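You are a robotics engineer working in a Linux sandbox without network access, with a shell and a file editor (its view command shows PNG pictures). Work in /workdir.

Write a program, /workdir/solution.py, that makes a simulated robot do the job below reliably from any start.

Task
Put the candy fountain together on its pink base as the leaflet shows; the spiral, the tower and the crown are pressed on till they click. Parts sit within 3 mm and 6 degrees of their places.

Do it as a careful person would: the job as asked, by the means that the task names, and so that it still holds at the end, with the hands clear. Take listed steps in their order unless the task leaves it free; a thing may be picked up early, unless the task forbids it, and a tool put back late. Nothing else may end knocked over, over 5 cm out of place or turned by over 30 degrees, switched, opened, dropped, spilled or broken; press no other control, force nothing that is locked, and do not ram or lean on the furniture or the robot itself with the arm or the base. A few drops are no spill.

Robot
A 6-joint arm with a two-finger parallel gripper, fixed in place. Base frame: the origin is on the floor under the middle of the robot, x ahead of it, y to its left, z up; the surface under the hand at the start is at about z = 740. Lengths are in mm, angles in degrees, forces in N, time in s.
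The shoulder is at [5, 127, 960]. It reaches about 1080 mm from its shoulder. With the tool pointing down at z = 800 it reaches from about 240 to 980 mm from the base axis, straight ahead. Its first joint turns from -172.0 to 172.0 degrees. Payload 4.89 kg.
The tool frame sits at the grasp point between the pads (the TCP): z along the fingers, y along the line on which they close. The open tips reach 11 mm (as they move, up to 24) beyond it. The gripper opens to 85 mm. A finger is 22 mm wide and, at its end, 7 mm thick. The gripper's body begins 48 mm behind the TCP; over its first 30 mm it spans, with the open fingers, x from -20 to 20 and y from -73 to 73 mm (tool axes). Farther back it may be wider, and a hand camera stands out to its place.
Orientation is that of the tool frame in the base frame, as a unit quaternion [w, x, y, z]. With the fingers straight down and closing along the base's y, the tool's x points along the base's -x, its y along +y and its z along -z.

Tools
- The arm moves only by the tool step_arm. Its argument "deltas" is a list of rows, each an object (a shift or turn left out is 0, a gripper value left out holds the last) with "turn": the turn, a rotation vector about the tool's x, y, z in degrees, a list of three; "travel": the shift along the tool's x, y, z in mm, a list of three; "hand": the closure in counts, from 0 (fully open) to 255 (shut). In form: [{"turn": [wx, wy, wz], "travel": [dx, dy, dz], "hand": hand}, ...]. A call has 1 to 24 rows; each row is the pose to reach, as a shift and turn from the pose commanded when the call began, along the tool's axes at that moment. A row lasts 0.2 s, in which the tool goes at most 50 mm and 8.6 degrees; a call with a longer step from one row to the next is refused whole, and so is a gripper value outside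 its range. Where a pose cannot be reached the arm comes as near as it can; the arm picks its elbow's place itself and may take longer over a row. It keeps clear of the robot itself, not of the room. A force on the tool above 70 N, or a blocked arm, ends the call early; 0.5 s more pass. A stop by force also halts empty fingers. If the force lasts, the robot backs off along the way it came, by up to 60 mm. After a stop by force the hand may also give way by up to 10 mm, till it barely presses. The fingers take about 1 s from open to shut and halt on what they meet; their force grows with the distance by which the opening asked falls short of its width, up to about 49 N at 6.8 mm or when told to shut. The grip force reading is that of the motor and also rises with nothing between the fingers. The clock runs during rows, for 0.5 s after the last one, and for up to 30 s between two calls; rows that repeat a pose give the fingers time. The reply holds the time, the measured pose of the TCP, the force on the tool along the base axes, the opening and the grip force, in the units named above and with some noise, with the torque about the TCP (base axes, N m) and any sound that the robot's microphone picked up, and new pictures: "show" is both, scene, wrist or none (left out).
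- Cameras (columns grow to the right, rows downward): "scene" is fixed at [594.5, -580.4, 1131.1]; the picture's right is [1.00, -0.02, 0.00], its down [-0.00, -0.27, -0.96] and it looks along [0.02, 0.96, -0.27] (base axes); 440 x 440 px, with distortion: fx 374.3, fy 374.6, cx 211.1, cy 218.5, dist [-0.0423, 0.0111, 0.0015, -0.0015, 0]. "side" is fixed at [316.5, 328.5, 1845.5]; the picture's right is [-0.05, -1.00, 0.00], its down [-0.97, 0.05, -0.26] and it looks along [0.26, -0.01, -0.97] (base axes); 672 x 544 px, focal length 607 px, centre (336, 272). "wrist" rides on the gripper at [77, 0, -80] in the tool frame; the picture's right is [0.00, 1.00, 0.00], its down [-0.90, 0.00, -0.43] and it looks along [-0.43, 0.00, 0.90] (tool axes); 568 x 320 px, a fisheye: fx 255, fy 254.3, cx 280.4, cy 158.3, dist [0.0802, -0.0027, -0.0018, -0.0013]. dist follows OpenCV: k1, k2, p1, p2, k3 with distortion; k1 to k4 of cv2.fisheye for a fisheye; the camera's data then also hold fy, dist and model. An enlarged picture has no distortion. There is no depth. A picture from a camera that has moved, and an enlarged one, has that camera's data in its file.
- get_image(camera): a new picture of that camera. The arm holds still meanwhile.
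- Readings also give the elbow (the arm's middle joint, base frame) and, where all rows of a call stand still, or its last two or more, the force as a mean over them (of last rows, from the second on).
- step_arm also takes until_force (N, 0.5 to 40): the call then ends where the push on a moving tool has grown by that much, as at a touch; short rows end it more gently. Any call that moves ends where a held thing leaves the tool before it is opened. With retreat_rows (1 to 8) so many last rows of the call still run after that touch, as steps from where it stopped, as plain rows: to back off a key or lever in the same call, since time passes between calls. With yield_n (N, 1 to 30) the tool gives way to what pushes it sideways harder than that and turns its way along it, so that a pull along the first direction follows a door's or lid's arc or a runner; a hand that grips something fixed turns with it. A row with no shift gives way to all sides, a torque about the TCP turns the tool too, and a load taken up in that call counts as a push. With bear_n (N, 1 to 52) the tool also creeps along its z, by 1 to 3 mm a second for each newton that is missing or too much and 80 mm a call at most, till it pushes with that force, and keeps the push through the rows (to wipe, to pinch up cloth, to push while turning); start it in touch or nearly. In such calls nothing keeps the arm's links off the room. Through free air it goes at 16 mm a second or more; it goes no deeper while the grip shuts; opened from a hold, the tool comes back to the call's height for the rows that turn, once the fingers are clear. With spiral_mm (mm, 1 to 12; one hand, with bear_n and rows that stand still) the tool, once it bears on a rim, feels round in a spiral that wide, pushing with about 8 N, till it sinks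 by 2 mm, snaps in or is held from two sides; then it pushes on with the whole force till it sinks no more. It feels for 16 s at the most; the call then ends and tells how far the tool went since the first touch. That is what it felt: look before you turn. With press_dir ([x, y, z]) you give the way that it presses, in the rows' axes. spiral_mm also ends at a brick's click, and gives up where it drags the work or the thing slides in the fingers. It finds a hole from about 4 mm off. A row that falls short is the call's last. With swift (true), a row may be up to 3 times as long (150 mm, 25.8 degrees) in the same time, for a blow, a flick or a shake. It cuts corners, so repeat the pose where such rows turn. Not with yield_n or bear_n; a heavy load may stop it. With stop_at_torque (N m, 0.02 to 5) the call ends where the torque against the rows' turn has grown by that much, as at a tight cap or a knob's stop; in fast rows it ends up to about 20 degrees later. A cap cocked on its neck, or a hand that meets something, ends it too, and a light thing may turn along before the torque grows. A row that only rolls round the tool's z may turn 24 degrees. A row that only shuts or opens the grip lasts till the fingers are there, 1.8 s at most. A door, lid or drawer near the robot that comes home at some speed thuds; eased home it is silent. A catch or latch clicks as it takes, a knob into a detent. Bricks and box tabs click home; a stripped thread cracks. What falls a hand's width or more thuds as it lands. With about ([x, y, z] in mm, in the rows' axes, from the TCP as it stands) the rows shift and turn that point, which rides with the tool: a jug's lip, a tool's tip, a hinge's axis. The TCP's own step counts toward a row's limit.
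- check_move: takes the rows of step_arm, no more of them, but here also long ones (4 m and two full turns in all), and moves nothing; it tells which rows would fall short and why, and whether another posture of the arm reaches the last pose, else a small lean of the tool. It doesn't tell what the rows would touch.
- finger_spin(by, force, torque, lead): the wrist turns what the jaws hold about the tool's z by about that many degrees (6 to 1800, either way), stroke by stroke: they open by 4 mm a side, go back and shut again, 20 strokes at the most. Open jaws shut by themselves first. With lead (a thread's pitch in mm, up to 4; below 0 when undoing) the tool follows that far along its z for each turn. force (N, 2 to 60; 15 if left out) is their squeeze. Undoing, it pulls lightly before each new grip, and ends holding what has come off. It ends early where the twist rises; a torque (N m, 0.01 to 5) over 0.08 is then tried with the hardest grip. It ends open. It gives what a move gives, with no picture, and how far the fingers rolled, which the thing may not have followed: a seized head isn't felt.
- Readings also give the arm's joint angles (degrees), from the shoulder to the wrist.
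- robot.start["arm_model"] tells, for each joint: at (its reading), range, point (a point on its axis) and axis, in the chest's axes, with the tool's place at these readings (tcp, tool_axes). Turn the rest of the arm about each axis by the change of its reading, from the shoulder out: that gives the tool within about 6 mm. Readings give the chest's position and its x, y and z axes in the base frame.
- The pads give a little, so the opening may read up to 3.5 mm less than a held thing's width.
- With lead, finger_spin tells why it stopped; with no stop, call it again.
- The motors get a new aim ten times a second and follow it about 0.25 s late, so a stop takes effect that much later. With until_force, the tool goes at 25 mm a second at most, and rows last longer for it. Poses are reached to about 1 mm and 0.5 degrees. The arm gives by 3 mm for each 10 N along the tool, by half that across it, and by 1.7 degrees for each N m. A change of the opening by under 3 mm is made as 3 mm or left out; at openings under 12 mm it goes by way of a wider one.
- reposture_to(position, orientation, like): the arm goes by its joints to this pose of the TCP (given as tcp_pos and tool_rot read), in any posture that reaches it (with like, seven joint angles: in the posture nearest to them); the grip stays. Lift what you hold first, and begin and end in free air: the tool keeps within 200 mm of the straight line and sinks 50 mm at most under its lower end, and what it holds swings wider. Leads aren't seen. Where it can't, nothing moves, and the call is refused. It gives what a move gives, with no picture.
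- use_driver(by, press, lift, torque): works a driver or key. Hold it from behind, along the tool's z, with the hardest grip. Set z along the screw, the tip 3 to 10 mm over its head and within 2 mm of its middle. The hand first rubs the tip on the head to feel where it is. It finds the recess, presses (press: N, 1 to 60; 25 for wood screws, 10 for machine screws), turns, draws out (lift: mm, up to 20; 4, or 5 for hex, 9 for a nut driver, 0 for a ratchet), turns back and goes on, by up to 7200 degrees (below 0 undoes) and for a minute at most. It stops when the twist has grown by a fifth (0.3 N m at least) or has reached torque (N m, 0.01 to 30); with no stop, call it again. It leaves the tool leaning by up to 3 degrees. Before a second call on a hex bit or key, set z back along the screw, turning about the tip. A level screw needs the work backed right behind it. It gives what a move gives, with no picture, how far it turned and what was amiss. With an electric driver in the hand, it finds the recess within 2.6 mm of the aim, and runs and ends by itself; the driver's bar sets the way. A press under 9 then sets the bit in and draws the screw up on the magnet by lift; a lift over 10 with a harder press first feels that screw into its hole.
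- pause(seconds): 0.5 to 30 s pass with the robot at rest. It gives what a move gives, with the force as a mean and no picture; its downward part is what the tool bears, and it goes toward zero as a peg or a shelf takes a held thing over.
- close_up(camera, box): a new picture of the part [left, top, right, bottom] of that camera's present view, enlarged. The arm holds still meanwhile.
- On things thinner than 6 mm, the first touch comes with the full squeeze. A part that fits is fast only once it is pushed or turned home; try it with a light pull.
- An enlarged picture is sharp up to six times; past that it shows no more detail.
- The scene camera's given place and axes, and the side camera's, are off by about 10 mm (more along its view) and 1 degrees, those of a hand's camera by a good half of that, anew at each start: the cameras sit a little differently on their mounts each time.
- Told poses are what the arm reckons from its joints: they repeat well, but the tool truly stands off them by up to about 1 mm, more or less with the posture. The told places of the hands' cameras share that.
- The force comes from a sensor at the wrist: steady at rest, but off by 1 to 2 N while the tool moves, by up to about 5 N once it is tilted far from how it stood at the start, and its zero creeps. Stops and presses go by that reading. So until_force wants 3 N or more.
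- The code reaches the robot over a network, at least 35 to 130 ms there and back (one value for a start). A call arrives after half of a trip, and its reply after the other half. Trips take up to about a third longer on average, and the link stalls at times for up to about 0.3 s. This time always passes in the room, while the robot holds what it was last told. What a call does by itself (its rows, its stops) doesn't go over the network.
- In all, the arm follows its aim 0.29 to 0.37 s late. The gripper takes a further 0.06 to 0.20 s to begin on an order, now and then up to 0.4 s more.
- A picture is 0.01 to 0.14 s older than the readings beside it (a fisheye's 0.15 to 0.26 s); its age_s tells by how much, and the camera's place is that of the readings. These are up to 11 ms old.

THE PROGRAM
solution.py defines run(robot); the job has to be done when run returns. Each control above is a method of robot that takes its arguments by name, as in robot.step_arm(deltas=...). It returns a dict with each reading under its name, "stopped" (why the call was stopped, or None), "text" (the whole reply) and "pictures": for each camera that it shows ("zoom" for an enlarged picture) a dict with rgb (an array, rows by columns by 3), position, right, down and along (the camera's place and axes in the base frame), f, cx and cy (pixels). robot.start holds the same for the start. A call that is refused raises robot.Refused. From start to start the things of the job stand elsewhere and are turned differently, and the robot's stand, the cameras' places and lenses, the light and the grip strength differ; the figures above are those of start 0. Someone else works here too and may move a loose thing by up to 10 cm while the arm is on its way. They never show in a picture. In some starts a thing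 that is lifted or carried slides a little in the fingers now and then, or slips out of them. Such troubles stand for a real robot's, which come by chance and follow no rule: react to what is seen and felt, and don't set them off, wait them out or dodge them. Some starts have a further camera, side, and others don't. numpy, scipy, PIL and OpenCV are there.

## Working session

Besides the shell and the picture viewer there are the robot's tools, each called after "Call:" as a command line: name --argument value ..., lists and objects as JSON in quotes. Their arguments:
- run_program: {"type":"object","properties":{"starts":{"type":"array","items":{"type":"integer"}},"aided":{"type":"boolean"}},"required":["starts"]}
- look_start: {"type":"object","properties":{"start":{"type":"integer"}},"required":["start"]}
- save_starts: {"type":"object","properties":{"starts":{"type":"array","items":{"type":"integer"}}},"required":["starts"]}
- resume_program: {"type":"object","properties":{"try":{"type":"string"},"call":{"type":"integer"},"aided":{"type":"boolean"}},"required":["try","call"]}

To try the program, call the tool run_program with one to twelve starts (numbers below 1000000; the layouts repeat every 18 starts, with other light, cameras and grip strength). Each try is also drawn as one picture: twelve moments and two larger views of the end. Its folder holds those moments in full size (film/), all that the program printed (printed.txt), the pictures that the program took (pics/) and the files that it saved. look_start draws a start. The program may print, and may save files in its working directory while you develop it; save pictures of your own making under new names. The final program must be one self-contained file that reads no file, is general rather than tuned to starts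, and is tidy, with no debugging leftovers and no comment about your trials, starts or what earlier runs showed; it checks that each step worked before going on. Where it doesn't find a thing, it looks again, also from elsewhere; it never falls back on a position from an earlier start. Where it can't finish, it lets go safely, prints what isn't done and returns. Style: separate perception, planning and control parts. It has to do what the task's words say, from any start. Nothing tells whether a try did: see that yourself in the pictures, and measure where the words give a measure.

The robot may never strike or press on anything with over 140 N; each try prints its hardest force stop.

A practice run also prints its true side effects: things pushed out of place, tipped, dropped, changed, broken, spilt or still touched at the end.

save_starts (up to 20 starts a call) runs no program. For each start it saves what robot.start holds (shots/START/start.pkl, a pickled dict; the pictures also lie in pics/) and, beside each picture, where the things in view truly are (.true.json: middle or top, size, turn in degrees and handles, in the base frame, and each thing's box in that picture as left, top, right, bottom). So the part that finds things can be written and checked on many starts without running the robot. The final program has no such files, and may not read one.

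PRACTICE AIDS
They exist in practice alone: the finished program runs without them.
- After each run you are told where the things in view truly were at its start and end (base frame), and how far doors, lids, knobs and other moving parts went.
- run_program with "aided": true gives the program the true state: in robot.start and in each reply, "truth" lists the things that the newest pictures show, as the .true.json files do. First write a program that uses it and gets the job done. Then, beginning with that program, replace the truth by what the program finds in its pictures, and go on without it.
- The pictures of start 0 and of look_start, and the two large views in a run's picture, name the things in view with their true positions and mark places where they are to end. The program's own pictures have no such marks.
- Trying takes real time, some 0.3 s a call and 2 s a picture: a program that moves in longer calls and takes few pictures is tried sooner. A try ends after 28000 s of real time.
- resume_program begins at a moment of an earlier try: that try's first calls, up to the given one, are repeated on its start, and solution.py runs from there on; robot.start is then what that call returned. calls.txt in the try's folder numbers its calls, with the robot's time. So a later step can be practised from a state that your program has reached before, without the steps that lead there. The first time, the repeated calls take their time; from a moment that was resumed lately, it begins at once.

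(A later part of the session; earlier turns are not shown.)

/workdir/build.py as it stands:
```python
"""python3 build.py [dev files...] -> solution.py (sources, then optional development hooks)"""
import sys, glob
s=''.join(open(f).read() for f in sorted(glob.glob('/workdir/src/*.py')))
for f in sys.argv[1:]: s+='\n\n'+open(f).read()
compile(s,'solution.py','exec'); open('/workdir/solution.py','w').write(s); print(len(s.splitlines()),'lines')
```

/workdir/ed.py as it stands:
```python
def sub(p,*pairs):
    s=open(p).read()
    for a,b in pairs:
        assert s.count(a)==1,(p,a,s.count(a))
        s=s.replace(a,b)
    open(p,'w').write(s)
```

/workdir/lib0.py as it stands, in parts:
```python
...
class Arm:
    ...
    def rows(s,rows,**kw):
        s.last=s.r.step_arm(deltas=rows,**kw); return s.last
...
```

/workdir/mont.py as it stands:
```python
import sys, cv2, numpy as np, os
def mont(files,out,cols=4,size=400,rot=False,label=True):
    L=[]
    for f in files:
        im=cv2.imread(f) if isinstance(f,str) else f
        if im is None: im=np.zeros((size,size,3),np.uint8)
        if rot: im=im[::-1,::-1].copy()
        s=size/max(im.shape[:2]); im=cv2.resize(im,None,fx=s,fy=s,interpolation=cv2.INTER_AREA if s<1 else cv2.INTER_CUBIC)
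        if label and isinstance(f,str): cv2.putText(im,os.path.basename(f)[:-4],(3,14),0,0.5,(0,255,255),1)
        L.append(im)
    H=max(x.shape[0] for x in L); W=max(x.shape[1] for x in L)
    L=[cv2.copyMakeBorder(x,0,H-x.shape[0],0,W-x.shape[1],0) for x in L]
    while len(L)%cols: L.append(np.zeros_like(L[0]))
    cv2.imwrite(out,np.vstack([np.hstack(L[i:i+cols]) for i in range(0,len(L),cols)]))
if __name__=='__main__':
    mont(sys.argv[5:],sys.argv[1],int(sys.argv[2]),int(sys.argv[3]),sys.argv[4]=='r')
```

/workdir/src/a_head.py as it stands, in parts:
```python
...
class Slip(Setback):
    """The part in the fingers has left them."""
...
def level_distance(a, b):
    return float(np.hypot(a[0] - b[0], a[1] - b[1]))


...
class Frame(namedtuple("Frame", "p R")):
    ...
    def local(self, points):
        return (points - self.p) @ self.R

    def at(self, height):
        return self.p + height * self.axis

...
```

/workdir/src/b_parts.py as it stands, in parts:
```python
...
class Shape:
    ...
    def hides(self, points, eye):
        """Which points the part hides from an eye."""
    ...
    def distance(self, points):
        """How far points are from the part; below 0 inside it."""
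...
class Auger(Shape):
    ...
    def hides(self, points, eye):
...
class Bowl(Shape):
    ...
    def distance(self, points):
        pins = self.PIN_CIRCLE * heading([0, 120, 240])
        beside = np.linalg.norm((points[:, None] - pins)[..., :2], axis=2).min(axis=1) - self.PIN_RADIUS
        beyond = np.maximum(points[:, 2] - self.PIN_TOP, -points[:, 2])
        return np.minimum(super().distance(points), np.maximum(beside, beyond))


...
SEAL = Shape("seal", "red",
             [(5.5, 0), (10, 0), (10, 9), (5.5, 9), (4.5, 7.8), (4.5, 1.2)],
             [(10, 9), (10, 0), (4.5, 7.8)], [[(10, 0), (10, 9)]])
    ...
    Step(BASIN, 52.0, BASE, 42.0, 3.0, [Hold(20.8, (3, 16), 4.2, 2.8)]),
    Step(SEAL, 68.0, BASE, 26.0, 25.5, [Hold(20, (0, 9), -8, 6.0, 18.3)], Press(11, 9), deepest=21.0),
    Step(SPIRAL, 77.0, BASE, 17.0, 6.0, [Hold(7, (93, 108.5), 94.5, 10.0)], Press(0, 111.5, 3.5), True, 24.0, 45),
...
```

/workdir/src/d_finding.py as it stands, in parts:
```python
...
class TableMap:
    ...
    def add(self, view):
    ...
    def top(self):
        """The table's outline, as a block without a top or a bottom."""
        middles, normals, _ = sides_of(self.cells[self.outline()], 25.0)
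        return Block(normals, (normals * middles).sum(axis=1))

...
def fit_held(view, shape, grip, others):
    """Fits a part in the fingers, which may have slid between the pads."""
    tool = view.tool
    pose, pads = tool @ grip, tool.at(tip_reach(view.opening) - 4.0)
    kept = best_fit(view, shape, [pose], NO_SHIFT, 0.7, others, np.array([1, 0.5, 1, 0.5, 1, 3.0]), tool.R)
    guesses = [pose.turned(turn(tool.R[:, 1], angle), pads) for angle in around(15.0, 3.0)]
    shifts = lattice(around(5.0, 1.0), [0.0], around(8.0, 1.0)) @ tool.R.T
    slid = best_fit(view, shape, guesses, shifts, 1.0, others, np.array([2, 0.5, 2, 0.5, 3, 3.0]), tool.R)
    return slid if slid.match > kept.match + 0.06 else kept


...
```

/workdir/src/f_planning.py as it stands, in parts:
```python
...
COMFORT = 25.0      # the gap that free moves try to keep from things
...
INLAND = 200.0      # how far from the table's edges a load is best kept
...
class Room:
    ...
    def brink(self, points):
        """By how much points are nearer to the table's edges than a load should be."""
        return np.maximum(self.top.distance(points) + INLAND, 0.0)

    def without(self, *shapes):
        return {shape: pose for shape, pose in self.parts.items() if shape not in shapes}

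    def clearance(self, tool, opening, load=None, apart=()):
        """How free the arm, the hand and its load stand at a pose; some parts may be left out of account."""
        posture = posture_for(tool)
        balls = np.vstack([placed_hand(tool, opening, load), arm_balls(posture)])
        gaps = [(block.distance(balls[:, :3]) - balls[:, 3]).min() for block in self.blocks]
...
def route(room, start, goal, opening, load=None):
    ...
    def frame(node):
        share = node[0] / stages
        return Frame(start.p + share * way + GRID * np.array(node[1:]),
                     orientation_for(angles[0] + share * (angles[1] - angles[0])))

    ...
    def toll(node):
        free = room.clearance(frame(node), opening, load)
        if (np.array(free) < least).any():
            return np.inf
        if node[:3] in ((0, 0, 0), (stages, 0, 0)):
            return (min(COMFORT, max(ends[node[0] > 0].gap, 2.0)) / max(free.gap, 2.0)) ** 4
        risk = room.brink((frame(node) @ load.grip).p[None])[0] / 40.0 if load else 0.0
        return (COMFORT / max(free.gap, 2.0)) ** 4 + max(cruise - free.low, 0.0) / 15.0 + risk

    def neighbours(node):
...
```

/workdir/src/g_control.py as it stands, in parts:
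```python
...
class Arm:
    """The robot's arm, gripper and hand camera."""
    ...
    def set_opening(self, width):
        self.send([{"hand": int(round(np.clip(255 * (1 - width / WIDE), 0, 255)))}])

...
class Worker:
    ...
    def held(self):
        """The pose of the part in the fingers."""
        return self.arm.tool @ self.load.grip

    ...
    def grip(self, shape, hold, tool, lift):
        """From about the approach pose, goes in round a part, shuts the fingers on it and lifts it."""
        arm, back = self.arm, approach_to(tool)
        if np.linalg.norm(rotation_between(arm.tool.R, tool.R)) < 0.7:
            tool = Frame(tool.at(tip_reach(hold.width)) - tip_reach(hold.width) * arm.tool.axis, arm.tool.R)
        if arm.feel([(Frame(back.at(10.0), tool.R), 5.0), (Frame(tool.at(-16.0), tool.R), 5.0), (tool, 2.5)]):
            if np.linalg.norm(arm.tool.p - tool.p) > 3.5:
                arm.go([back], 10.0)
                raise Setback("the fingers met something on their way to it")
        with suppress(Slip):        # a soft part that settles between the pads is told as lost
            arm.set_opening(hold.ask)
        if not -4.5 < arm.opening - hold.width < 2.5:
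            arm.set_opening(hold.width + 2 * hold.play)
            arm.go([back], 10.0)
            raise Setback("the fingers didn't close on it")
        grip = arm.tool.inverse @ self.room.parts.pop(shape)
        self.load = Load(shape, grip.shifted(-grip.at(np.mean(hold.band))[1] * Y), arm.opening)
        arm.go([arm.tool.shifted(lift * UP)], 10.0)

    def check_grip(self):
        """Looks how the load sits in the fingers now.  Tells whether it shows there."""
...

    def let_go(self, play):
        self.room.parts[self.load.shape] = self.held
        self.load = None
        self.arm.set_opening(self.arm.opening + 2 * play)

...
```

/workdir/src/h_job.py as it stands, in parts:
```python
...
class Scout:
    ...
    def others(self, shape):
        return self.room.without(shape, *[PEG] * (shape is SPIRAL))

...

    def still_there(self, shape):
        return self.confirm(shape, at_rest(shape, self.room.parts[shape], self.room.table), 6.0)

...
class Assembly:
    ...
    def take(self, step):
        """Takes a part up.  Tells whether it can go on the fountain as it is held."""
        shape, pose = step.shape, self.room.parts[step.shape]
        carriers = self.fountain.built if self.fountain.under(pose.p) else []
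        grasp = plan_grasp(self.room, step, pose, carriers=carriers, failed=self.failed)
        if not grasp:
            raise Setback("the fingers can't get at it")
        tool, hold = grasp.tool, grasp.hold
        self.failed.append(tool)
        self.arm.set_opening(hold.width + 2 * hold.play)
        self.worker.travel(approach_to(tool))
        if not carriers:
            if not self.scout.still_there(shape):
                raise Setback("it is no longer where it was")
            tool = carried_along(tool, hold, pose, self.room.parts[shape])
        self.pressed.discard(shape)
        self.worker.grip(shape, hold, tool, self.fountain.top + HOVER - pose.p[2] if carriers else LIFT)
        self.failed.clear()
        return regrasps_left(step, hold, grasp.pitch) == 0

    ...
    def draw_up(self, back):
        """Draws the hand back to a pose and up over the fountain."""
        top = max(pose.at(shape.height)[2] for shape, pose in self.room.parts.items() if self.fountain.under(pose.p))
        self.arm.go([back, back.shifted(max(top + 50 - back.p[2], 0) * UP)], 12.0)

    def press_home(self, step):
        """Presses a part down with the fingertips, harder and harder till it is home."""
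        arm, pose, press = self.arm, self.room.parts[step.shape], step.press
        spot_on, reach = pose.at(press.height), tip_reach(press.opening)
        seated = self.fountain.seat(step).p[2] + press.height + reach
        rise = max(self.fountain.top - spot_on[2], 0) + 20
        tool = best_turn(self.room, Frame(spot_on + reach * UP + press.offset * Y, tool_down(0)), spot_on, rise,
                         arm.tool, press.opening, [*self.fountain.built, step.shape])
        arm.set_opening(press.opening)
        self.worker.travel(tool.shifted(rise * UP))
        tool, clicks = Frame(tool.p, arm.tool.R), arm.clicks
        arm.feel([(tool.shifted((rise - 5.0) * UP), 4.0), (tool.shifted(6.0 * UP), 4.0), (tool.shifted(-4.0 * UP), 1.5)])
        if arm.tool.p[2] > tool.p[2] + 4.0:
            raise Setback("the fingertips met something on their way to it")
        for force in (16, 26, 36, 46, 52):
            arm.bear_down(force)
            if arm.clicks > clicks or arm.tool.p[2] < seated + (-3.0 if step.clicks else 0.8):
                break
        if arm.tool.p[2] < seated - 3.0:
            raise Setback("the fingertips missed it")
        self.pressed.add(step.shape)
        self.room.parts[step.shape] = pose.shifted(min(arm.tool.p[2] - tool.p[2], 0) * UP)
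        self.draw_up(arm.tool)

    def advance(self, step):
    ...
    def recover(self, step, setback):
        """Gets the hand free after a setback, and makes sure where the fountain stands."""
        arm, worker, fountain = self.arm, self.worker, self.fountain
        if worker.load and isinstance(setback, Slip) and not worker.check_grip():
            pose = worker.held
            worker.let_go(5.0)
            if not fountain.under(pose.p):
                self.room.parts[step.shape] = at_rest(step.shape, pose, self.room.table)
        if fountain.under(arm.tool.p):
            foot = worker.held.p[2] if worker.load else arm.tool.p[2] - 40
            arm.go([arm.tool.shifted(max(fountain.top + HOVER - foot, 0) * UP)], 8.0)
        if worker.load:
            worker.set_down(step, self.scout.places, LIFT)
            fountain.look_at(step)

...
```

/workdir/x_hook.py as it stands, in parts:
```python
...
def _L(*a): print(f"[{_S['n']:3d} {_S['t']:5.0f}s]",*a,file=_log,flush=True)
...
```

```bash
cd /workdir && s(){ echo "== $1"; sed -n "$2p" runs/022_start$1/log.txt | cut -c1-190; }; s 183 28,41; s 185 47,82; s 185 128,140; s 194 28,38; s 194 213,226; s 200 33,44
```

```text
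== 183
[ 64   110s]   v35 fit_resting basin m=0.93 n=168 [342.6 559.5 740.2] tilt 0.1  err [-0.4 -1.5  0.2] tt 0
[ 65   110s] take basin
[ 65   110s]   grasp (20.8, 0, array([342.6, 559.6, 768.7]), array([50.9,  0.1, 90. , 10.9])) 0.4s
[ 68   115s]   v37 fit_resting basin m=0.94 n=134 [342.8 559.9 740.1] tilt 0.1  err [-0.2 -1.1  0.1] tt 0
[ 69   118s]   ~truth moved fountain basin [343.0, 561.0, 758.0] -> [294.0, 608.0, 758.0] 0
[ 69   118s]    arm {'until_force': 4.0} [343.  559.6 799.9] F [ 0.5 -0.2 -0.5] o 26.8 stopped in row 8: TOUCH
[ 70   119s] !! SETBACK in take the fingers met something on their way to it
[ 70   119s] recover basin
[ 70   119s] locate basin
[ 73   123s]   v38 fit_resting basin m=0.10 n=168 [341.  556.6 738.9] tilt 0.3  err [ 47.1 -51.4  -1. ] tt 0
[ 73   123s]   stands False colour 0.46 wood 0.65
[ 73   123s] scan [342.8 559.9 758.1]
[ 76   125s]   v40 fit_resting basin m=0.93 n=152 [294.3 607.1 740.2] tilt 0.0  err [ 0.3 -0.9  0.3] tt 0
[ 77   125s] take basin
== 185
[ 90   153s] take seal
[ 90   153s]   grasp (20, 0, array([403.6, 473.6, 765.7]), array([40.8,  0. , 90. ,  0.8])) 0.1s
[ 93   157s]   v44 fit_resting seal m=0.94 n=65 [404.  473.9 739.7] tilt 0.1  err [ 1.  -0.1  0.2] tt 0
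[ 95   162s]    arm 200 [404.1 474.  765.8] F [-0.6  0.   0.7] o 16.4 
[ 96   163s]    arm  [404.1 474.2 786. ] F [-0.1  0.1  0.3] o 18.5 stopped in row 3: the held thing left the tool; the commanded pose is now the measured one
[ 96   163s] !! SETBACK in take it slipped out of the fingers
[ 96   163s] recover seal
[ 97   163s]   v45 fit_held seal m=0.70 n=43 [399.9 471.  750.2] tilt 4.9 slid [4.4 0.2 9.7] 4.9deg err [-2.8 -2.7 10.6] tt 0
[ 97   163s] set_down seal
[ 99   169s]   v46 fit_held seal m=0.02 n=51 [550.1 579.7 765.3] tilt 0.1 slid [-0.  -0.1 -0. ] 0.0deg err [147.1 105.7  25.8] tt 0
[105   183s]   v47 group m=0.82 n=202 shift [0.4 0.4 0. ]
[105   183s] locate seal
[107   185s]   v48 fit_resting seal m=0.03 n=65 [543.2 580.7 738.5] tilt 0.0  err [140.2 106.7  -1. ] tt 0
[107   185s]   stands False colour 0.00 wood 1.00
[107   185s] scan [550.2 579.7 740.7]
[109   188s] look_over
[113   198s] scan [405. 475. 740.]
[116   203s]   v53 fit_resting seal m=0.92 n=65 [404.2 473.8 739.5] tilt 0.3  err [ 1.2 -0.3  0. ] tt 0
[116   203s] searched ['seal'] missing []
[116   203s] take seal
[116   203s]   grasp (20, 0, array([404.2, 473.6, 765.8]), array([ 40.6,  -0.2,  89.7, -19.3])) 0.1s
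[119   211s]   v54 fit_resting seal m=0.94 n=65 [404.5 473.5 739.8] tilt 0.1  err [ 1.5 -0.5  0.3] tt 0
[121   216s]    arm 200 [404.3 473.6 766.7] F [-0.9  0.4  0.2] o 16.4 
[122   217s]    arm  [404.2 473.8 781. ] F [0.1 0.2 0.1] o 18.7 stopped in row 2: the held thing left the tool; the commanded pose is now the measured one
[122   217s] !! SETBACK in take it slipped out of the fingers
[122   217s] recover seal
[123   217s]   v55 fit_held seal m=0.84 n=46 [404.3 472.9 743.7] tilt 0.1 slid [ 0.8 -0.6 10.4] 0.1deg err [ 0.3 -0.1  4.2] tt 0
[123   217s] set_down seal
[126   225s]   v56 fit_held seal m=0.02 n=49 [549.5 580.1 765. ] tilt 0.4 slid [ 0.1 -0.   0. ] 0.0deg err [145.4 107.1  25.5] tt 0
[132   239s]   v57 group m=0.81 n=202 shift [-0.1 -0.1 -0.2]
[132   239s] locate seal
[134   242s]   v58 fit_resting seal m=0.02 n=65 [543.5 580.1 738.3] tilt 0.0  err [139.5 107.1  -1.2] tt 0
[134   242s]   stands False colour 0.00 wood 1.00
[134   242s] scan [549.8 580.1 741.4]
[136   244s] look_over
[140   254s] scan [410. 470. 740.]
== 185
[195   344s]   grasp (32, -90, array([502.1, 635.1, 778.5]), array([45.2, -0.4, 90. ,  1.3])) 1.1s
[198   349s]   v79 fit_resting tower m=0.96 n=164 [416.9 553.4 764.3] tilt 89.6  err [ 1.  -0.3 -0.2] tt 90
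[200   354s]    arm 255 [502.8 635.4 778.9] F [0. 0. 0.] o 32.0 
[201   356s]    arm  [502.8 635.6 819.4] F [-0.7 -0.3 -0.2] o 0.0 stopped in row 5: the held thing left the tool; the commanded pose is now the measured one
[201   356s] !! SETBACK in take it slipped out of the fingers
[201   356s] recover tower
[202   357s]    arm 225 [502.8 635.6 819.5] F [-0.9 -0.6 -0.2] o 9.9 
[202   357s] locate tower
[205   361s]   v80 fit_resting tower m=0.59 n=226 [424.7 556.9 766.3] tilt 89.4  err [-0.3 -0.8  2. ] tt 90
[205   361s] take tower
[205   361s]   grasp (32, -75, array([511.8, 644.5, 780.5]), array([45.2, 14.4, 90. ,  0. ])) 0.9s
[208   366s]   v81 fit_resting tower m=0.93 n=173 [426.6 558.1 764.5] tilt 89.5  err [1.5 0.6 0. ] tt 90
[210   372s]    arm 255 [513.8 646.9 779.3] F [ 0.  -0.3 -0.4] o 31.2 
== 194
[ 64   109s] take basin
[ 64   109s]   grasp (20.8, -45, array([1065. ,  215.2,  768.1]), array([  1.9, -43.6,  78.7, -11.5])) 0.3s
[ 67   114s]   v36 fit_resting basin m=0.77 n=153 [1072.3  217.8  739.3] tilt 0.3  err [ 0.4  0.7 -0.6] tt 0
[ 69   120s]    arm 255 [1065.6  215.   768.6] F [0.9 0.1 0. ] o 19.6 
[ 70   122s] set_down basin
[ 72   127s]   v37 fit_held basin m=0.61 n=32 [938.9 160.3 772.2] tilt 11.5 slid [  0.6   0.1 -11.4] 11.7deg err [-3.6 -0.3  6.9] tt 0
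[ 73   130s]    arm {'until_force': 4.0} [933.2 158.7 769.6] F [1.  0.7 0.4] o 19.2 stopped in row 10: TOUCH
[ 74   132s] !! SETBACK in set_down something is in its way on the table
[ 74   132s] recover basin
[ 74   132s] set_down basin
[ 76   141s]   v38 fit_held basin m=0.82 n=66 [730.6 161.3 754.1] tilt 0.3 slid [ 3.8 -0.   7.6] 0.5deg err [ 0.6  0.3 -0.9] tt 0
== 194
[307   557s]   v100 fit_resting crown m=0.83 n=167 [ 964.4 -434.3  739.5] tilt 0.2  err [ 0.4 -0.3 -0.9] tt 0
[307   557s] take crown
[307   557s]   grasp (54, -30, array([ 964.3, -434.2,  781.7]), array([-33.8, -29.8,  88.2,  -3.2])) 0.2s
[310   560s]   v101 fit_resting crown m=0.83 n=165 [ 964.5 -434.8  739.4] tilt 0.1  err [ 0.5 -0.8 -0.9] tt 0
[311   565s]   ~truth moved fountain crown [964.0, -434.0, 756.0] -> [942.0, -358.0, 756.0] 0
[312   567s]    arm 255 [ 964.6 -435.6  782.4] F [ 0.6  0.6 -0.4] o 0.0 
[314   571s] !! SETBACK in take the fingers didn't close on it
[314   571s] recover crown
[314   571s] locate crown
[317   574s]   v102 fit_resting crown m=0.11 n=167 [ 967.9 -432.4  741.4] tilt 0.1  err [ 26.  -74.4   1.1] tt 0
[317   574s]   stands False colour 0.00 wood 1.00
[317   574s] scan [ 964.5 -434.8  755.1]
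[320   575s]   v104 fit_resting crown m=0.86 n=178 [ 943.  -357.8  739.3] tilt 0.3  err [ 1.   0.1 -1.1] tt 0
[320   575s] take crown
== 200
[ 73   136s]   grasp (20.8, 0, array([413.8, 706.5, 768.4]), array([53.6,  0. , 90. ,  7.6])) 0.1s
[ 76   140s]   v40 fit_resting basin m=0.94 n=135 [414.2 706.4 739.4] tilt 0.1  err [ 0.1 -0.6 -0.5] tt 0
[ 78   146s]    arm 255 [414.6 706.8 767.8] F [0.5 0.3 0.3] o 20.8 
[ 79   148s]    arm  [414.5 706.2 807.8] F [0.3 0.1 0. ] o 0.0 stopped in row 5: the held thing left the tool; the commanded pose is now the measured one
[ 79   148s] !! SETBACK in take it slipped out of the fingers
[ 79   148s] recover basin
[ 80   149s]    arm 225 [414.6 706.2 807.6] F [ 0.5 -0.2 -0.1] o 10.0 
[ 80   149s] locate basin
[ 83   153s]   v41 fit_resting basin m=0.93 n=168 [414.4 705.8 739.8] tilt 0.0  err [ 0.4 -0.2 -0.2] tt 0
[ 84   153s] take basin
[ 84   153s]   grasp (20.8, 0, array([414.4, 705.8, 768.3]), array([ 53.6,   0. ,  90. , -52.4])) 0.2s
[ 87   158s]   v43 fit_resting basin m=0.92 n=135 [414.  705.9 739.4] tilt 0.1  err [-0.  -0.1 -0.6] tt 0
```

```bash
cd /workdir && s(){ echo "== $1"; sed -n "$2p" runs/022_start$1/log.txt | cut -c1-190; }; s 202 76,106; s 202 118,132; s 204 48,58; s 215 43,74; s 215 170,182
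```

```text
== 202
[121   199s]   v52 fit_held spiral m=0.57 n=96 [441.5 390.7 847.3] tilt 0.3 slid [0.1 0.4 0.6] 0.1deg err [-0.7  0.9  0. ] tt 0
[122   199s]   v53 group m=0.82 n=183 shift [ 0.1 -0.1 -0.2]
[122   199s]   goal [442.4 391.4 936.3] tilt 0.31
[123   204s]    arm {'until_force': 8.0} [443.1 391.9 938.3] F [0.4 0.6 1.3] o 6.8 stopped in row 20: TOUCH
[124   207s]    arm {'bear_n': 24.0} [444.  392.8 937.8] F [ 0.5 -0.2 24.8] o 6.8 
[128   212s] inspect spiral
[131   216s]   v54 group m=0.80 n=175 shift [-0.   0.1  0.3]
[132   216s]   v55 fit_seated spiral m=0.65 n=161 [443.1 391.9 816.8] tilt 0.5 off along 1.22 across 0.09 z 0.00 err [ 0.4  2.3 -2.5] tt 0
[132   216s] press_home spiral
[133   218s]    arm 255 [ 402.2  350.  1016.4] F [ 0.2 -0.2  0.5] o 0.0 
[135   222s]    arm {'until_force': 4.0} [441.3 395.5 954. ] F [0.4 0.2 0.5] o 0.0 stopped in row 11: TOUCH
[136   225s]    arm {'bear_n': 16} [441.8 395.9 953.9] F [ 0.  -0.4 15.4] o 0.0 
[137   228s]    arm {'bear_n': 26} [442.9 395.9 953.5] F [ 0.9  0.1 26.3] o 0.0 
[138   230s]    arm {'bear_n': 36} [442.2 396.  952.5] F [-3.3 -2.8 36. ] o 0.0 heard: snap
[139   232s] inspect spiral
[142   236s]   v56 group m=0.85 n=166 shift [ 0.  -0.2 -0. ]
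[143   236s]   v57 fit_seated spiral m=0.66 n=161 [442.8 391.5 816.8] tilt 0.2 off along 0.57 across 0.15 z 0.00 err [-0.1  1.7 -0.5] tt 0
[143   236s] do tower
[143   236s] locate tower
[145   240s]   v58 fit_resting tower m=0.82 n=256 [294.6 850.6 765. ] tilt 90.4  err [-1.8  1.4 -0.5] tt 90
[145   240s] take tower
[145   240s]   grasp (38, -45, array([263.9, 752.6, 770.9]), array([ 65.4, -46.3,  91.4, 167.4])) 0.4s
[148   252s]   ~truth moved fountain tower [278.0, 788.0, 765.0] -> [223.0, 764.0, 765.0] 90
[149   252s]   v59 fit_resting tower m=0.06 n=252 [303.1 854.4 768.5] tilt 90.0  err [56.2 31.2  3.5] tt 90
[149   252s]   stands False colour 0.20 wood 0.75
[149   252s] !! SETBACK in take it is no longer where it was
[149   252s] recover tower
[149   252s] locate tower
[153   264s]   v60 fit_resting tower m=0.06 n=256 [299.  854.4 767.3] tilt 90.3  err [52.6 31.   1.9] tt 90
[153   264s]   stands False colour 0.12 wood 0.73
[153   264s] scan [276.2 789.4 764.5]
== 202
[172   307s] take tower
[172   307s]   grasp (32, 0, array([338.8, 670.9, 869.8]), array([56.8, -0.1, 90. , -2.9])) 0.2s
[175   310s]   v66 fit_resting tower m=0.73 n=258 [338.8 671.4 739.3] tilt 0.1  err [-1.3  1.3 -0.8] tt 0
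[177   315s]    arm 255 [338.7 670.6 870.1] F [0.5 0.3 0.7] o 31.7 
[178   317s] put_on tower
[179   319s]    arm  [389.5 529.5 910.3] F [0.2 0.2 0.5] o 0.0 stopped in row 7: the held thing left the tool; the commanded pose is now the measured one
[179   319s] !! SETBACK in put_on it slipped out of the fingers
[179   319s] recover tower
[180   320s]    arm 225 [389.6 529.3 910.6] F [0.5 0.4 0.8] o 9.9 
[180   320s] locate tower
[183   324s]   v67 fit_resting tower m=0.09 n=264 [382.6 533.5 739.3] tilt 0.2  err [-99.5   2.4  38.2] tt 90
[183   324s]   stands False colour 0.12 wood 0.82
[183   324s] scan [390.2 529.8 803.8]
[186   325s]   v69 fit_resting tower m=0.85 n=188 [423.2 560.5 764.1] tilt 89.7  err [-1.6  1.  -0.6] tt 90
[186   325s] take tower
== 204
[ 90   158s] take seal
[ 90   158s]   grasp (20, 0, array([747.3, 501.6, 765.7]), array([ 27. ,  -0. ,  89.9, -33. ])) 0.2s
[ 91   160s]   route 8 nodes 0.0s min ease/gap/low [54.4 13.1 57.2] to [747.3 501.5 820.7]
[ 93   164s]   v45 fit_resting seal m=0.00 n=0 [749.8 508.9 743.4] tilt 0.0  err [2.8 6.9 3.9] tt 0
[ 93   164s]   stands False colour 0.00 wood 0.90
[ 93   164s] !! SETBACK in take it is no longer where it was
[ 93   164s] recover seal
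[ 93   164s] locate seal
[ 93   164s]   route 8 nodes 0.0s min ease/gap/low [53.9  7.5 82.6] to [708.2 497.8 860.6]
[ 96   170s]   v46 fit_resting seal m=0.93 n=65 [747.1 501.7 739.7] tilt 0.1  err [ 0.1 -0.3  0.2] tt 0
[ 96   170s] take seal
== 215
[ 80   132s] locate seal
[ 82   135s]   v41 fit_resting seal m=0.92 n=65 [732.9 581.3 738.8] tilt 0.1  err [-0.1 -0.7 -0.7] tt 0
[ 82   135s] take seal
[ 82   135s]   grasp (20, 0, array([732.9, 581.3, 764.8]), array([32.1, -0. , 89.9,  2.1])) 0.2s
[ 85   141s]   v42 fit_resting seal m=0.03 n=18 [739.3 583.9 742.4] tilt 0.0  err [6.3 1.9 2.9] tt 0
[ 85   141s]   stands False colour 0.00 wood 1.00
[ 85   141s] !! SETBACK in take it is no longer where it was
[ 85   141s] recover seal
[ 85   141s] locate seal
[ 88   146s]   v43 fit_resting seal m=0.93 n=65 [732.8 581.3 738.8] tilt 0.1  err [-0.1 -0.7 -0.7] tt 0
[ 88   146s] take seal
[ 88   146s]   grasp (20, 0, array([732.9, 581.2, 764.7]), array([32.1, -0. , 89.9, 22.2])) 0.2s
[ 89   148s]   route 9 nodes 0.0s min ease/gap/low [16.5 14.  57.2] to [732.9 581.2 819.8]
[ 91   152s]   v44 fit_resting seal m=0.02 n=16 [740.4 576.7 741.9] tilt 0.0  err [ 7.4 -5.3  2.4] tt 0
[ 91   152s]   stands False colour 0.04 wood 1.00
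[ 91   152s] !! SETBACK in take it is no longer where it was
[ 91   152s] recover seal
[ 91   152s] locate seal
[ 94   158s]   v45 fit_resting seal m=0.93 n=65 [732.7 581.3 738.7] tilt 0.1  err [-0.3 -0.7 -0.8] tt 0
[ 94   158s] take seal
[ 94   158s]   grasp (20, 0, array([732.7, 581.3, 764.7]), array([32.1, -0. , 89.9,  2.2])) 0.2s
[ 97   164s]   v46 fit_resting seal m=0.03 n=22 [739.8 584.  742.4] tilt 0.0  err [6.8 2.  2.9] tt 0
[ 97   164s]   stands False colour 0.00 wood 1.00
[ 97   164s] !! SETBACK in take it is no longer where it was
[ 97   164s] recover seal
[ 97   164s] locate seal
[100   169s]   v47 fit_resting seal m=0.94 n=65 [732.9 581.4 738.7] tilt 0.1  err [-0.1 -0.6 -0.8] tt 0
[100   169s] take seal
[100   169s]   grasp (20, 0, array([732.9, 581.3, 764.7]), array([  32.1,   -0.1,   89.9, -157.8])) 0.2s
[101   171s]   route 14 nodes 0.1s min ease/gap/low [12.2 14.1 57.2] to [732.9 581.3 819.8]
[104   178s]   v48 fit_resting seal m=0.94 n=65 [733.2 581.8 738.2] tilt 0.1  err [ 0.2 -0.2 -1.3] tt 0
[106   184s]    arm 200 [733.8 581.9 764.4] F [0.3 1.1 1.3] o 19.2 
== 215
[227   413s]   grasp (45, 0, array([667.6, 316.4, 780.7]), array([16.2, -0.1, 90. , -3.8])) 0.1s
[230   416s]   v81 fit_resting medium tier m=0.77 n=132 [667.8 316.2 737.9] tilt 0.0  err [-1.2 -1.8 -1.6] tt 0
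[232   423s]    arm 255 [667.3 316.8 781. ] F [-1.3  1.1  2.9] o 45.2 
[233   425s] put_on medium tier
[234   426s]    arm  [660.7 361.  820.7] F [0.3 0.  0.6] o 27.2 stopped in row 5: the held thing left the tool; the commanded pose is now the measured one
[234   426s] !! SETBACK in put_on it slipped out of the fingers
[234   426s] recover medium tier
[235   428s] locate medium tier
[238   432s]   v82 fit_resting medium tier m=0.18 n=134 [663.7 352.5 737.7] tilt 0.3  err [-1.3  3.5 -1.8] tt 0
[238   432s]   stands False colour 0.91 wood 1.00
[238   432s] scan [661.  361.1 753.1]
[241   433s]   v84 fit_resting medium tier m=0.77 n=134 [663.7 348.2 738.6] tilt 0.0  err [-1.3 -0.8 -0.9] tt 0
[241   433s] take medium tier
```

```bash
cd /workdir && python3 - <<'E'
from mont import mont
import glob
fs=[glob.glob(f'runs/022_start{s}/o{i:03d}_*')[0] for s,i in ((194,37),(194,38),(185,45))]
mont(fs,'view/a.png',3,600)
E
cat > x_seal.py <<'E'
def run(robot):
    def show(r,t): print(t,r['tcp_pos'],r['wrist_force'],'o',r['opening'],'g',r['grip_force'],r['stopped'])
    show(robot.start,'start')
    for h in (200,200,170,200,206,212):
        r=robot.step_arm(deltas=[{'hand':h}]); show(r,h)
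        p=robot.close_up(camera='wrist',box=[220,90,340,210])['pictures']['zoom']
        cv2.imwrite(f"s{r['time_s']:.0f}_{h}.png",np.asarray(p['rgb'])[:,:,::-1])
    show(robot.step_arm(deltas=[{'travel':[0,0,-10*k]} for k in (1,2,3,4,4)]),'lift')
E
python3 build.py x_seal.py; sed -n 93,97p runs/022_start185/calls.txt | cut -c1-150
```

```text
1813 lines
93 156.8 s close_up
94 160.8 s step_arm
95 162.1 s step_arm
96 163.0 s step_arm
97 163.0 s close_up
```

View /workdir/view/a.png

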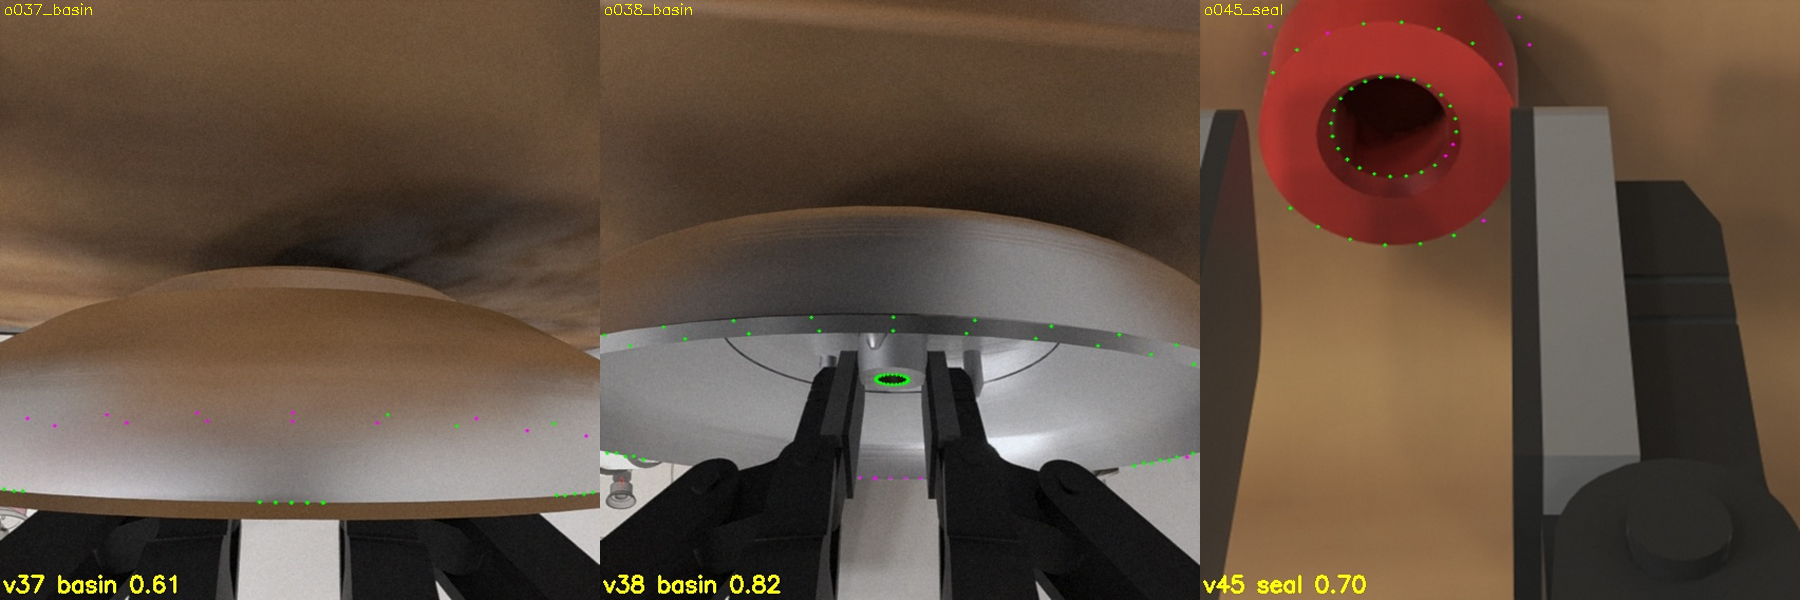

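Call:
resume_program --try "022_start185" --call 94

```text
start 185: the program ran to its end; ended at 170 s after 13 calls; force stops 0; side effects: fn seal is still touched; picture: runs/023_start185/film.png
truly, at the start (base frame, mm): fountain base middle [585.0, 429.0, 787.0], turned -64.0 degrees; fountain basin middle [458.0, 796.0, 758.0], turned -135.0 degrees; spindle seal middle [403.0, 474.0, 744.0], turned -52.0 degrees; large tier middle [748.0, 343.0, 756.0], turned 145.0 degrees; medium tier middle [654.0, 223.0, 754.0], turned -117.0 degrees; small tier middle [688.0, 593.0, 753.0], turned 50.0 degrees; spiral guide middle [890.0, 256.0, 748.0], turned 124.0 degrees; spiral feeder middle [364.0, 650.0, 808.0], turned -22.0 degrees; fountain tower middle [462.0, 598.0, 765.0], turned 44.0 degrees; fountain crown middle [971.0, 414.0, 756.0], turned 59.0 degrees
truly, at the end (base frame, mm): fountain base middle [585.0, 429.0, 787.0], turned -64.0 degrees; fountain basin middle [589.0, 431.0, 810.0], turned -159.0 degrees; spindle seal middle [403.0, 474.0, 784.0], turned -53.0 degrees; large tier middle [748.0, 343.0, 756.0], turned 145.0 degrees; medium tier middle [654.0, 223.0, 754.0], turned -117.0 degrees; small tier middle [688.0, 593.0, 753.0], turned 50.0 degrees; spiral guide middle [890.0, 256.0, 748.0], turned 124.0 degrees; spiral feeder middle [364.0, 650.0, 808.0], turned -22.0 degrees; fountain tower middle [462.0, 598.0, 765.0], turned 44.0 degrees; fountain crown middle [971.0, 414.0, 756.0], turned 59.0 degrees; drying peg middle [364.0, 650.0, 753.0], turned -22.0 degrees
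start [404.3, 474.1, 765.8] [-0.7, 0.5, 0.3] o 32.5 g 0.1 None
200 [404.2, 474.1, 766.0] [-0.6, 0.3, 0.9] o 16.4 g 28.2 None
200 [404.2, 474.1, 766.0] [-0.6, 0.2, 0.3] o 19.2 g 2.6 stopped in row 1: the held thing left the tool; the commanded pose is now the measured one
170 [404.2, 474.1, 766.0] [-0.6, 0.3, 0.2] o 28.1 g 0.1 None
200 [404.2, 474.1, 766.0] [-0.6, 0.0, 0.3] o 19.2 g 3.3 None
206 [404.2, 474.1, 766.1] [-0.6, 0.1, 0.2] o 17.9 g 9.5 None
212 [404.2, 474.1, 766.1] [-0.6, 0.1, 0.1] o 17.2 g 16.7 None
lift [404.2, 473.9, 805.8] [-0.5, -0.3, -0.2] o 17.2 g 16.4 None
```

```bash
cd /workdir && python3 - <<'E'
from mont import mont
import glob
fs=sorted(glob.glob('runs/023_start185/s1*.png')); print(fs)
mont(fs,'view/a.png',6,320)
E
grep -h "arm 200" runs/022*/log.txt | cut -c1-100; grep -h -A3 "fit_held seal m=0.[89]" runs/022*/log.txt | grep until | cut -c1-150;  grep -h "fit_threaded seal" runs/022*/log.txt | cut -c1-170
```

```text
['runs/023_start185/s162_200.png', 'runs/023_start185/s163_200.png', 'runs/023_start185/s164_170.png', 'runs/023_start185/s165_200.png', 'runs/023_start185/s167_206.png', 'runs/023_start185/s168_212.png']
[ 93   154s]    arm 200 [363.8 590.4 766.5] F [ 0.3 -0.1  0.1] o 19.2 
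[103   171s]    arm 200 [410.  400.4 767.6] F [0.  0.2 0. ] o 19.2 
[ 95   162s]    arm 200 [404.1 474.  765.8] F [-0.6  0.   0.7] o 16.4 
[121   216s]    arm 200 [404.3 473.6 766.7] F [-0.9  0.4  0.2] o 16.4 
[148   270s]    arm 200 [405.4 473.1 765.8] F [-0.2 -0.1  0.3] o 18.7 
[ 90   151s]    arm 200 [647.2 680.4 765.6] F [0.5 0.  0.6] o 19.4 
[ 94   165s]    arm 200 [ 471.9 -539.9  767.5] F [-0.8 -0.2  0.1] o 19.2 stopped in row 1: the held 
[108   190s]    arm 200 [ 549.5 -500.3  765.8] F [-0.1 -0.7  0.6] o 19.2 stopped in row 1: the held 
[112   204s]    arm 200 [778.2   0.3 765.8] F [ 0.6  0.2 -0.1] o 19.2 
[110   199s]    arm 200 [327.3 580.  765.6] F [ 0.3 -0.6  0.3] o 19.2 
[ 87   144s]    arm 200 [553.9 676.4 765.8] F [0.3 0.3 0.6] o 19.1 
[102   185s]    arm 200 [747.1 501.1 766.4] F [ 0.5 -0.1  0.6] o 18.8 
[106   184s]    arm 200 [733.8 581.9 764.4] F [0.3 1.1 1.3] o 19.2 
[ 99   164s]    arm {'until_force': 8.0} [597.5 567.2 856.9] F [0.3 0.  2.4] o 19.9 
[109   181s]    arm {'until_force': 8.0} [575.1 511.2 858.1] F [-0.3  1.   2. ] o 19.2 
[154   280s]    arm {'until_force': 8.0} [589.8 431.4 856.9] F [0.  0.9 2.7] o 19.5 
[ 96   160s]    arm {'until_force': 8.0} [595.  534.2 856.5] F [ 0.3 -0.3  3.5] o 20.1 
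[114   200s]    arm {'until_force': 8.0} [ 394.5 -470.9  855.8] F [ 0.5 -0.2  2.5] o 19.6 
[118   215s]    arm {'until_force': 8.0} [ 791.1 -164.4  855.9] F [0.5 0.2 2.4] o 19.6 
[116   210s]    arm {'until_force': 8.0} [563.1 555.3 856. ] F [ 0.1 -0.2  3.5] o 19.9 
[ 93   154s]    arm {'until_force': 8.0} [443.1 391.2 855.8] F [ 0.7 -0.2  2.7] o 19.6 
[108   194s]    arm {'until_force': 8.0} [702.8 404.7 857.5] F [0.2 0.3 2.9] o 19.7 
[112   196s]    arm {'until_force': 8.0} [631.8 531.4 855.3] F [-0.3  0.3  4.1] o 19.6 
[106   170s]   v49 fit_threaded seal m=0.94 n=65 [599.  567.9 832.6] tilt 0.6 off along 0.76 across 0.15 z 24.07 err [2.  0.8 0.1] tt 0
[116   188s]   v53 fit_threaded seal m=0.93 n=65 [575.2 510.9 832.6] tilt 0.7 off along -0.15 across -0.29 z 24.25 err [ 0.2 -1.2  0.1] tt 0
[161   287s]   v69 fit_threaded seal m=0.93 n=65 [590.3 431.7 831.3] tilt 0.8 off along 0.65 across 0.40 z 23.76 err [ 1.2  0.6 -1.2] tt 0
[104   168s]   v48 fit_threaded seal m=0.92 n=65 [594.2 533.1 832.3] tilt 0.2 off along -0.30 across -0.12 z 25.01 err [ 0.1 -0.9 -0.2] tt 0
[121   206s]   v52 fit_threaded seal m=0.95 n=65 [ 394.8 -471.8  831.5] tilt 0.6 off along 0.75 across 0.58 z 24.28 err [-0.2 -0.8 -1. ] tt 0
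[125   222s]   v53 fit_threaded seal m=0.94 n=65 [ 791.2 -164.4  831. ] tilt 0.3 off along 0.28 across 0.41 z 24.26 err [ 1.2 -0.4 -1.5] tt 0
[123   217s]   v54 fit_threaded seal m=0.93 n=64 [562.3 554.5 832.8] tilt 0.3 off along -0.45 across -0.31 z 25.22 err [-0.7 -0.6  0.3] tt 0
[100   161s]   v47 fit_threaded seal m=0.95 n=65 [442.7 391.4 832.3] tilt 0.5 off along 0.29 across -0.12 z 24.83 err [-1.3  0.4 -0.2] tt 1
[116   206s]   v52 fit_threaded seal m=0.94 n=65 [703.2 405.  832.4] tilt 1.3 off along 0.71 across 0.33 z 24.76 err [ 0.1 -0.  -0.1] tt 1
[119   205s]   v53 fit_threaded seal m=0.92 n=65 [632.  531.9 830.3] tilt 1.6 off along -0.18 across 0.23 z 23.97 err [-0.1 -0.1 -2.2] tt 2
```

View /workdir/view/a.png

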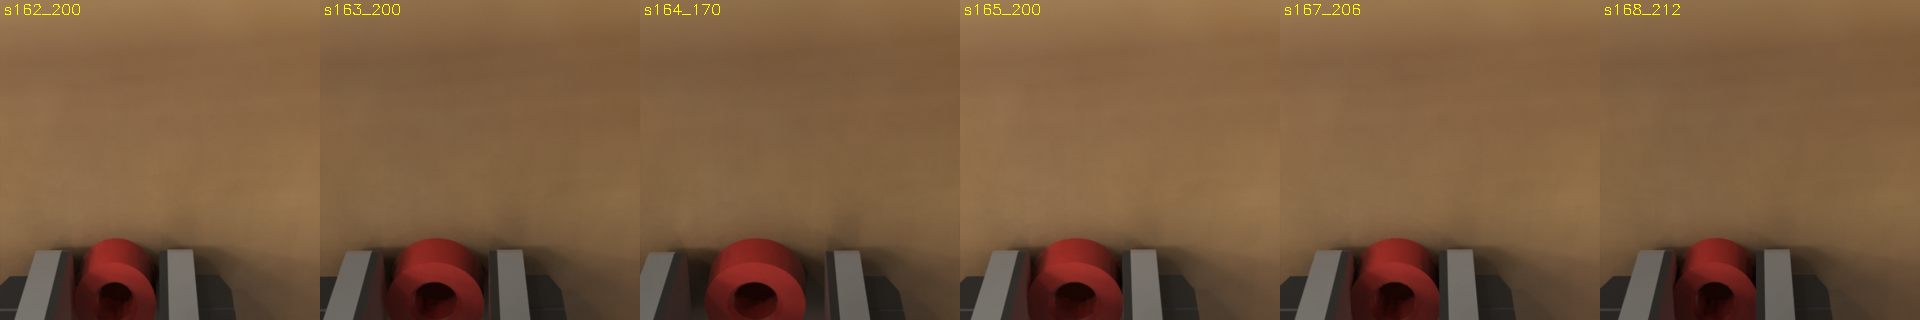

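```bash
cd /workdir && python3 - <<'E'
from ed import sub
sub('src/b_parts.py',("-8, 6.0, 18.3)","-8, 6.0, 17.4)"))
sub('src/d_finding.py',("return slid if slid.match > kept.match + 0.06 else kept","return slid if slid.match > kept.match + 0.06 and slid.count > 40 else kept"))
sub('src/f_planning.py',
("""        return np.maximum(self.top.distance(points) + INLAND, 0.0)
""","""        return np.maximum(self.top.distance(points) + INLAND, 0.0)

    def hazard(self, shape, pose):
        \"\"\"How bad it would be if a load fell from a pose: near the table's edges, or on other parts.\"\"\"
        middle = pose.at(shape.height / 2)
        beneath = sum(level_distance(middle, place.at(other.height / 2)) < shape.radius + other.radius
                      for other, place in self.parts.items())
        return self.brink(middle[None])[0] / 40.0 + 3.0 * beneath
"""),
("""        risk = room.brink((frame(node) @ load.grip).p[None])[0] / 40.0 if load else 0.0
        return (COMFORT / max(free.gap, 2.0)) ** 4 + max(cruise - free.low, 0.0) / 15.0 + risk
""","""        hazard = room.hazard(load.shape, frame(node) @ load.grip) if load else 0.0
        return (COMFORT / max(free.gap, 2.0)) ** 4 + max(cruise - free.low, 0.0) / 15.0 + hazard
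"""))
sub('src/g_control.py',
("""        with suppress(Slip):        # a soft part that settles between the pads is told as lost
            arm.set_opening(hold.ask)
""","""        for _ in range(2):
            with suppress(Slip):        # a soft part that springs back between the pads is told as lost
                arm.set_opening(hold.ask)
"""),
("""    def let_go(self, play):""","""    def still_holds(self):
        \"\"\"Whether the load shows in the fingers just where it was.\"\"\"
        before = self.held.p
        return self.check_grip() and np.linalg.norm(self.held.p - before) < 4.0

    def let_go(self, play):"""))
sub('src/h_job.py',
("and not worker.check_grip():\n            pose","and not worker.still_holds():\n            pose"),
("""    def still_there(self, shape):
""","""    def in_sight(self, shape):
        \"\"\"Whether the other parts leave the camera a view of a part.\"\"\"
        points, eye = self.room.parts[shape].points(shape.bulk), self.arm.tool.points(self.arm.camera.p)
        return all(other.hides(pose.local(points), pose.local(eye)).mean() < 0.3
                   for other, pose in self.others(shape).items())

    def still_there(self, shape):
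"""),
("        if not carriers:\n","        if not carriers and self.scout.in_sight(shape):\n"),
("""        self.draw_up(arm.tool)
""","""        with suppress(Slip):        # fingertips that leave a part are told as having lost it
            self.draw_up(arm.tool)
"""))
E
cat > x_drop.py <<'E'
# ---- dev: drop parts on purpose ----
_DROP={'left':None,'done':set(),'rng':None,'load':None}
_SPAN=(2,22)
_send=Arm.send
def _dsend(s,rows,**options):
    w=_S['w']; D=_DROP
    if D['rng'] is None: D['rng']=np.random.default_rng(int(abs(s.robot.start['tcp_pos'][0])*10))
    if w and w.load and not options and 'hand' not in rows[0] and w.load.shape not in D['done']:
        if D['left'] is None: D['left']=int(D['rng'].integers(*_SPAN))
        if D['left']<=len(rows):
            k=D['left']; D['left']=None; D['done'].add(w.load.shape); o=s.opening
            h=int(np.clip(255*(1-(o+7)/85),0,255))
            _send(s,rows[:k-1]+[{**r,'hand':h} for r in rows[k-1:k+2]]+[{**rows[:k+2][-1]}]*min(2,max(0,22-k)))
            _L('  ## DROPPED',w.load.shape.name,'row',k,w.held.p)
            try: s.set_opening(16 if w.load.shape is SEAL else 0)
            except Slip: pass
            raise Slip('it slipped out of the fingers')
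        D['left']-=len(rows)
    elif w and w.load and options and D['left'] is not None: D['left']=None; D['done'].add(w.load.shape)
    return _send(s,rows,**options)
Arm.send=_dsend
E
python3 build.py x_hook.py x_drop.py
```

```text
1959 lines
```

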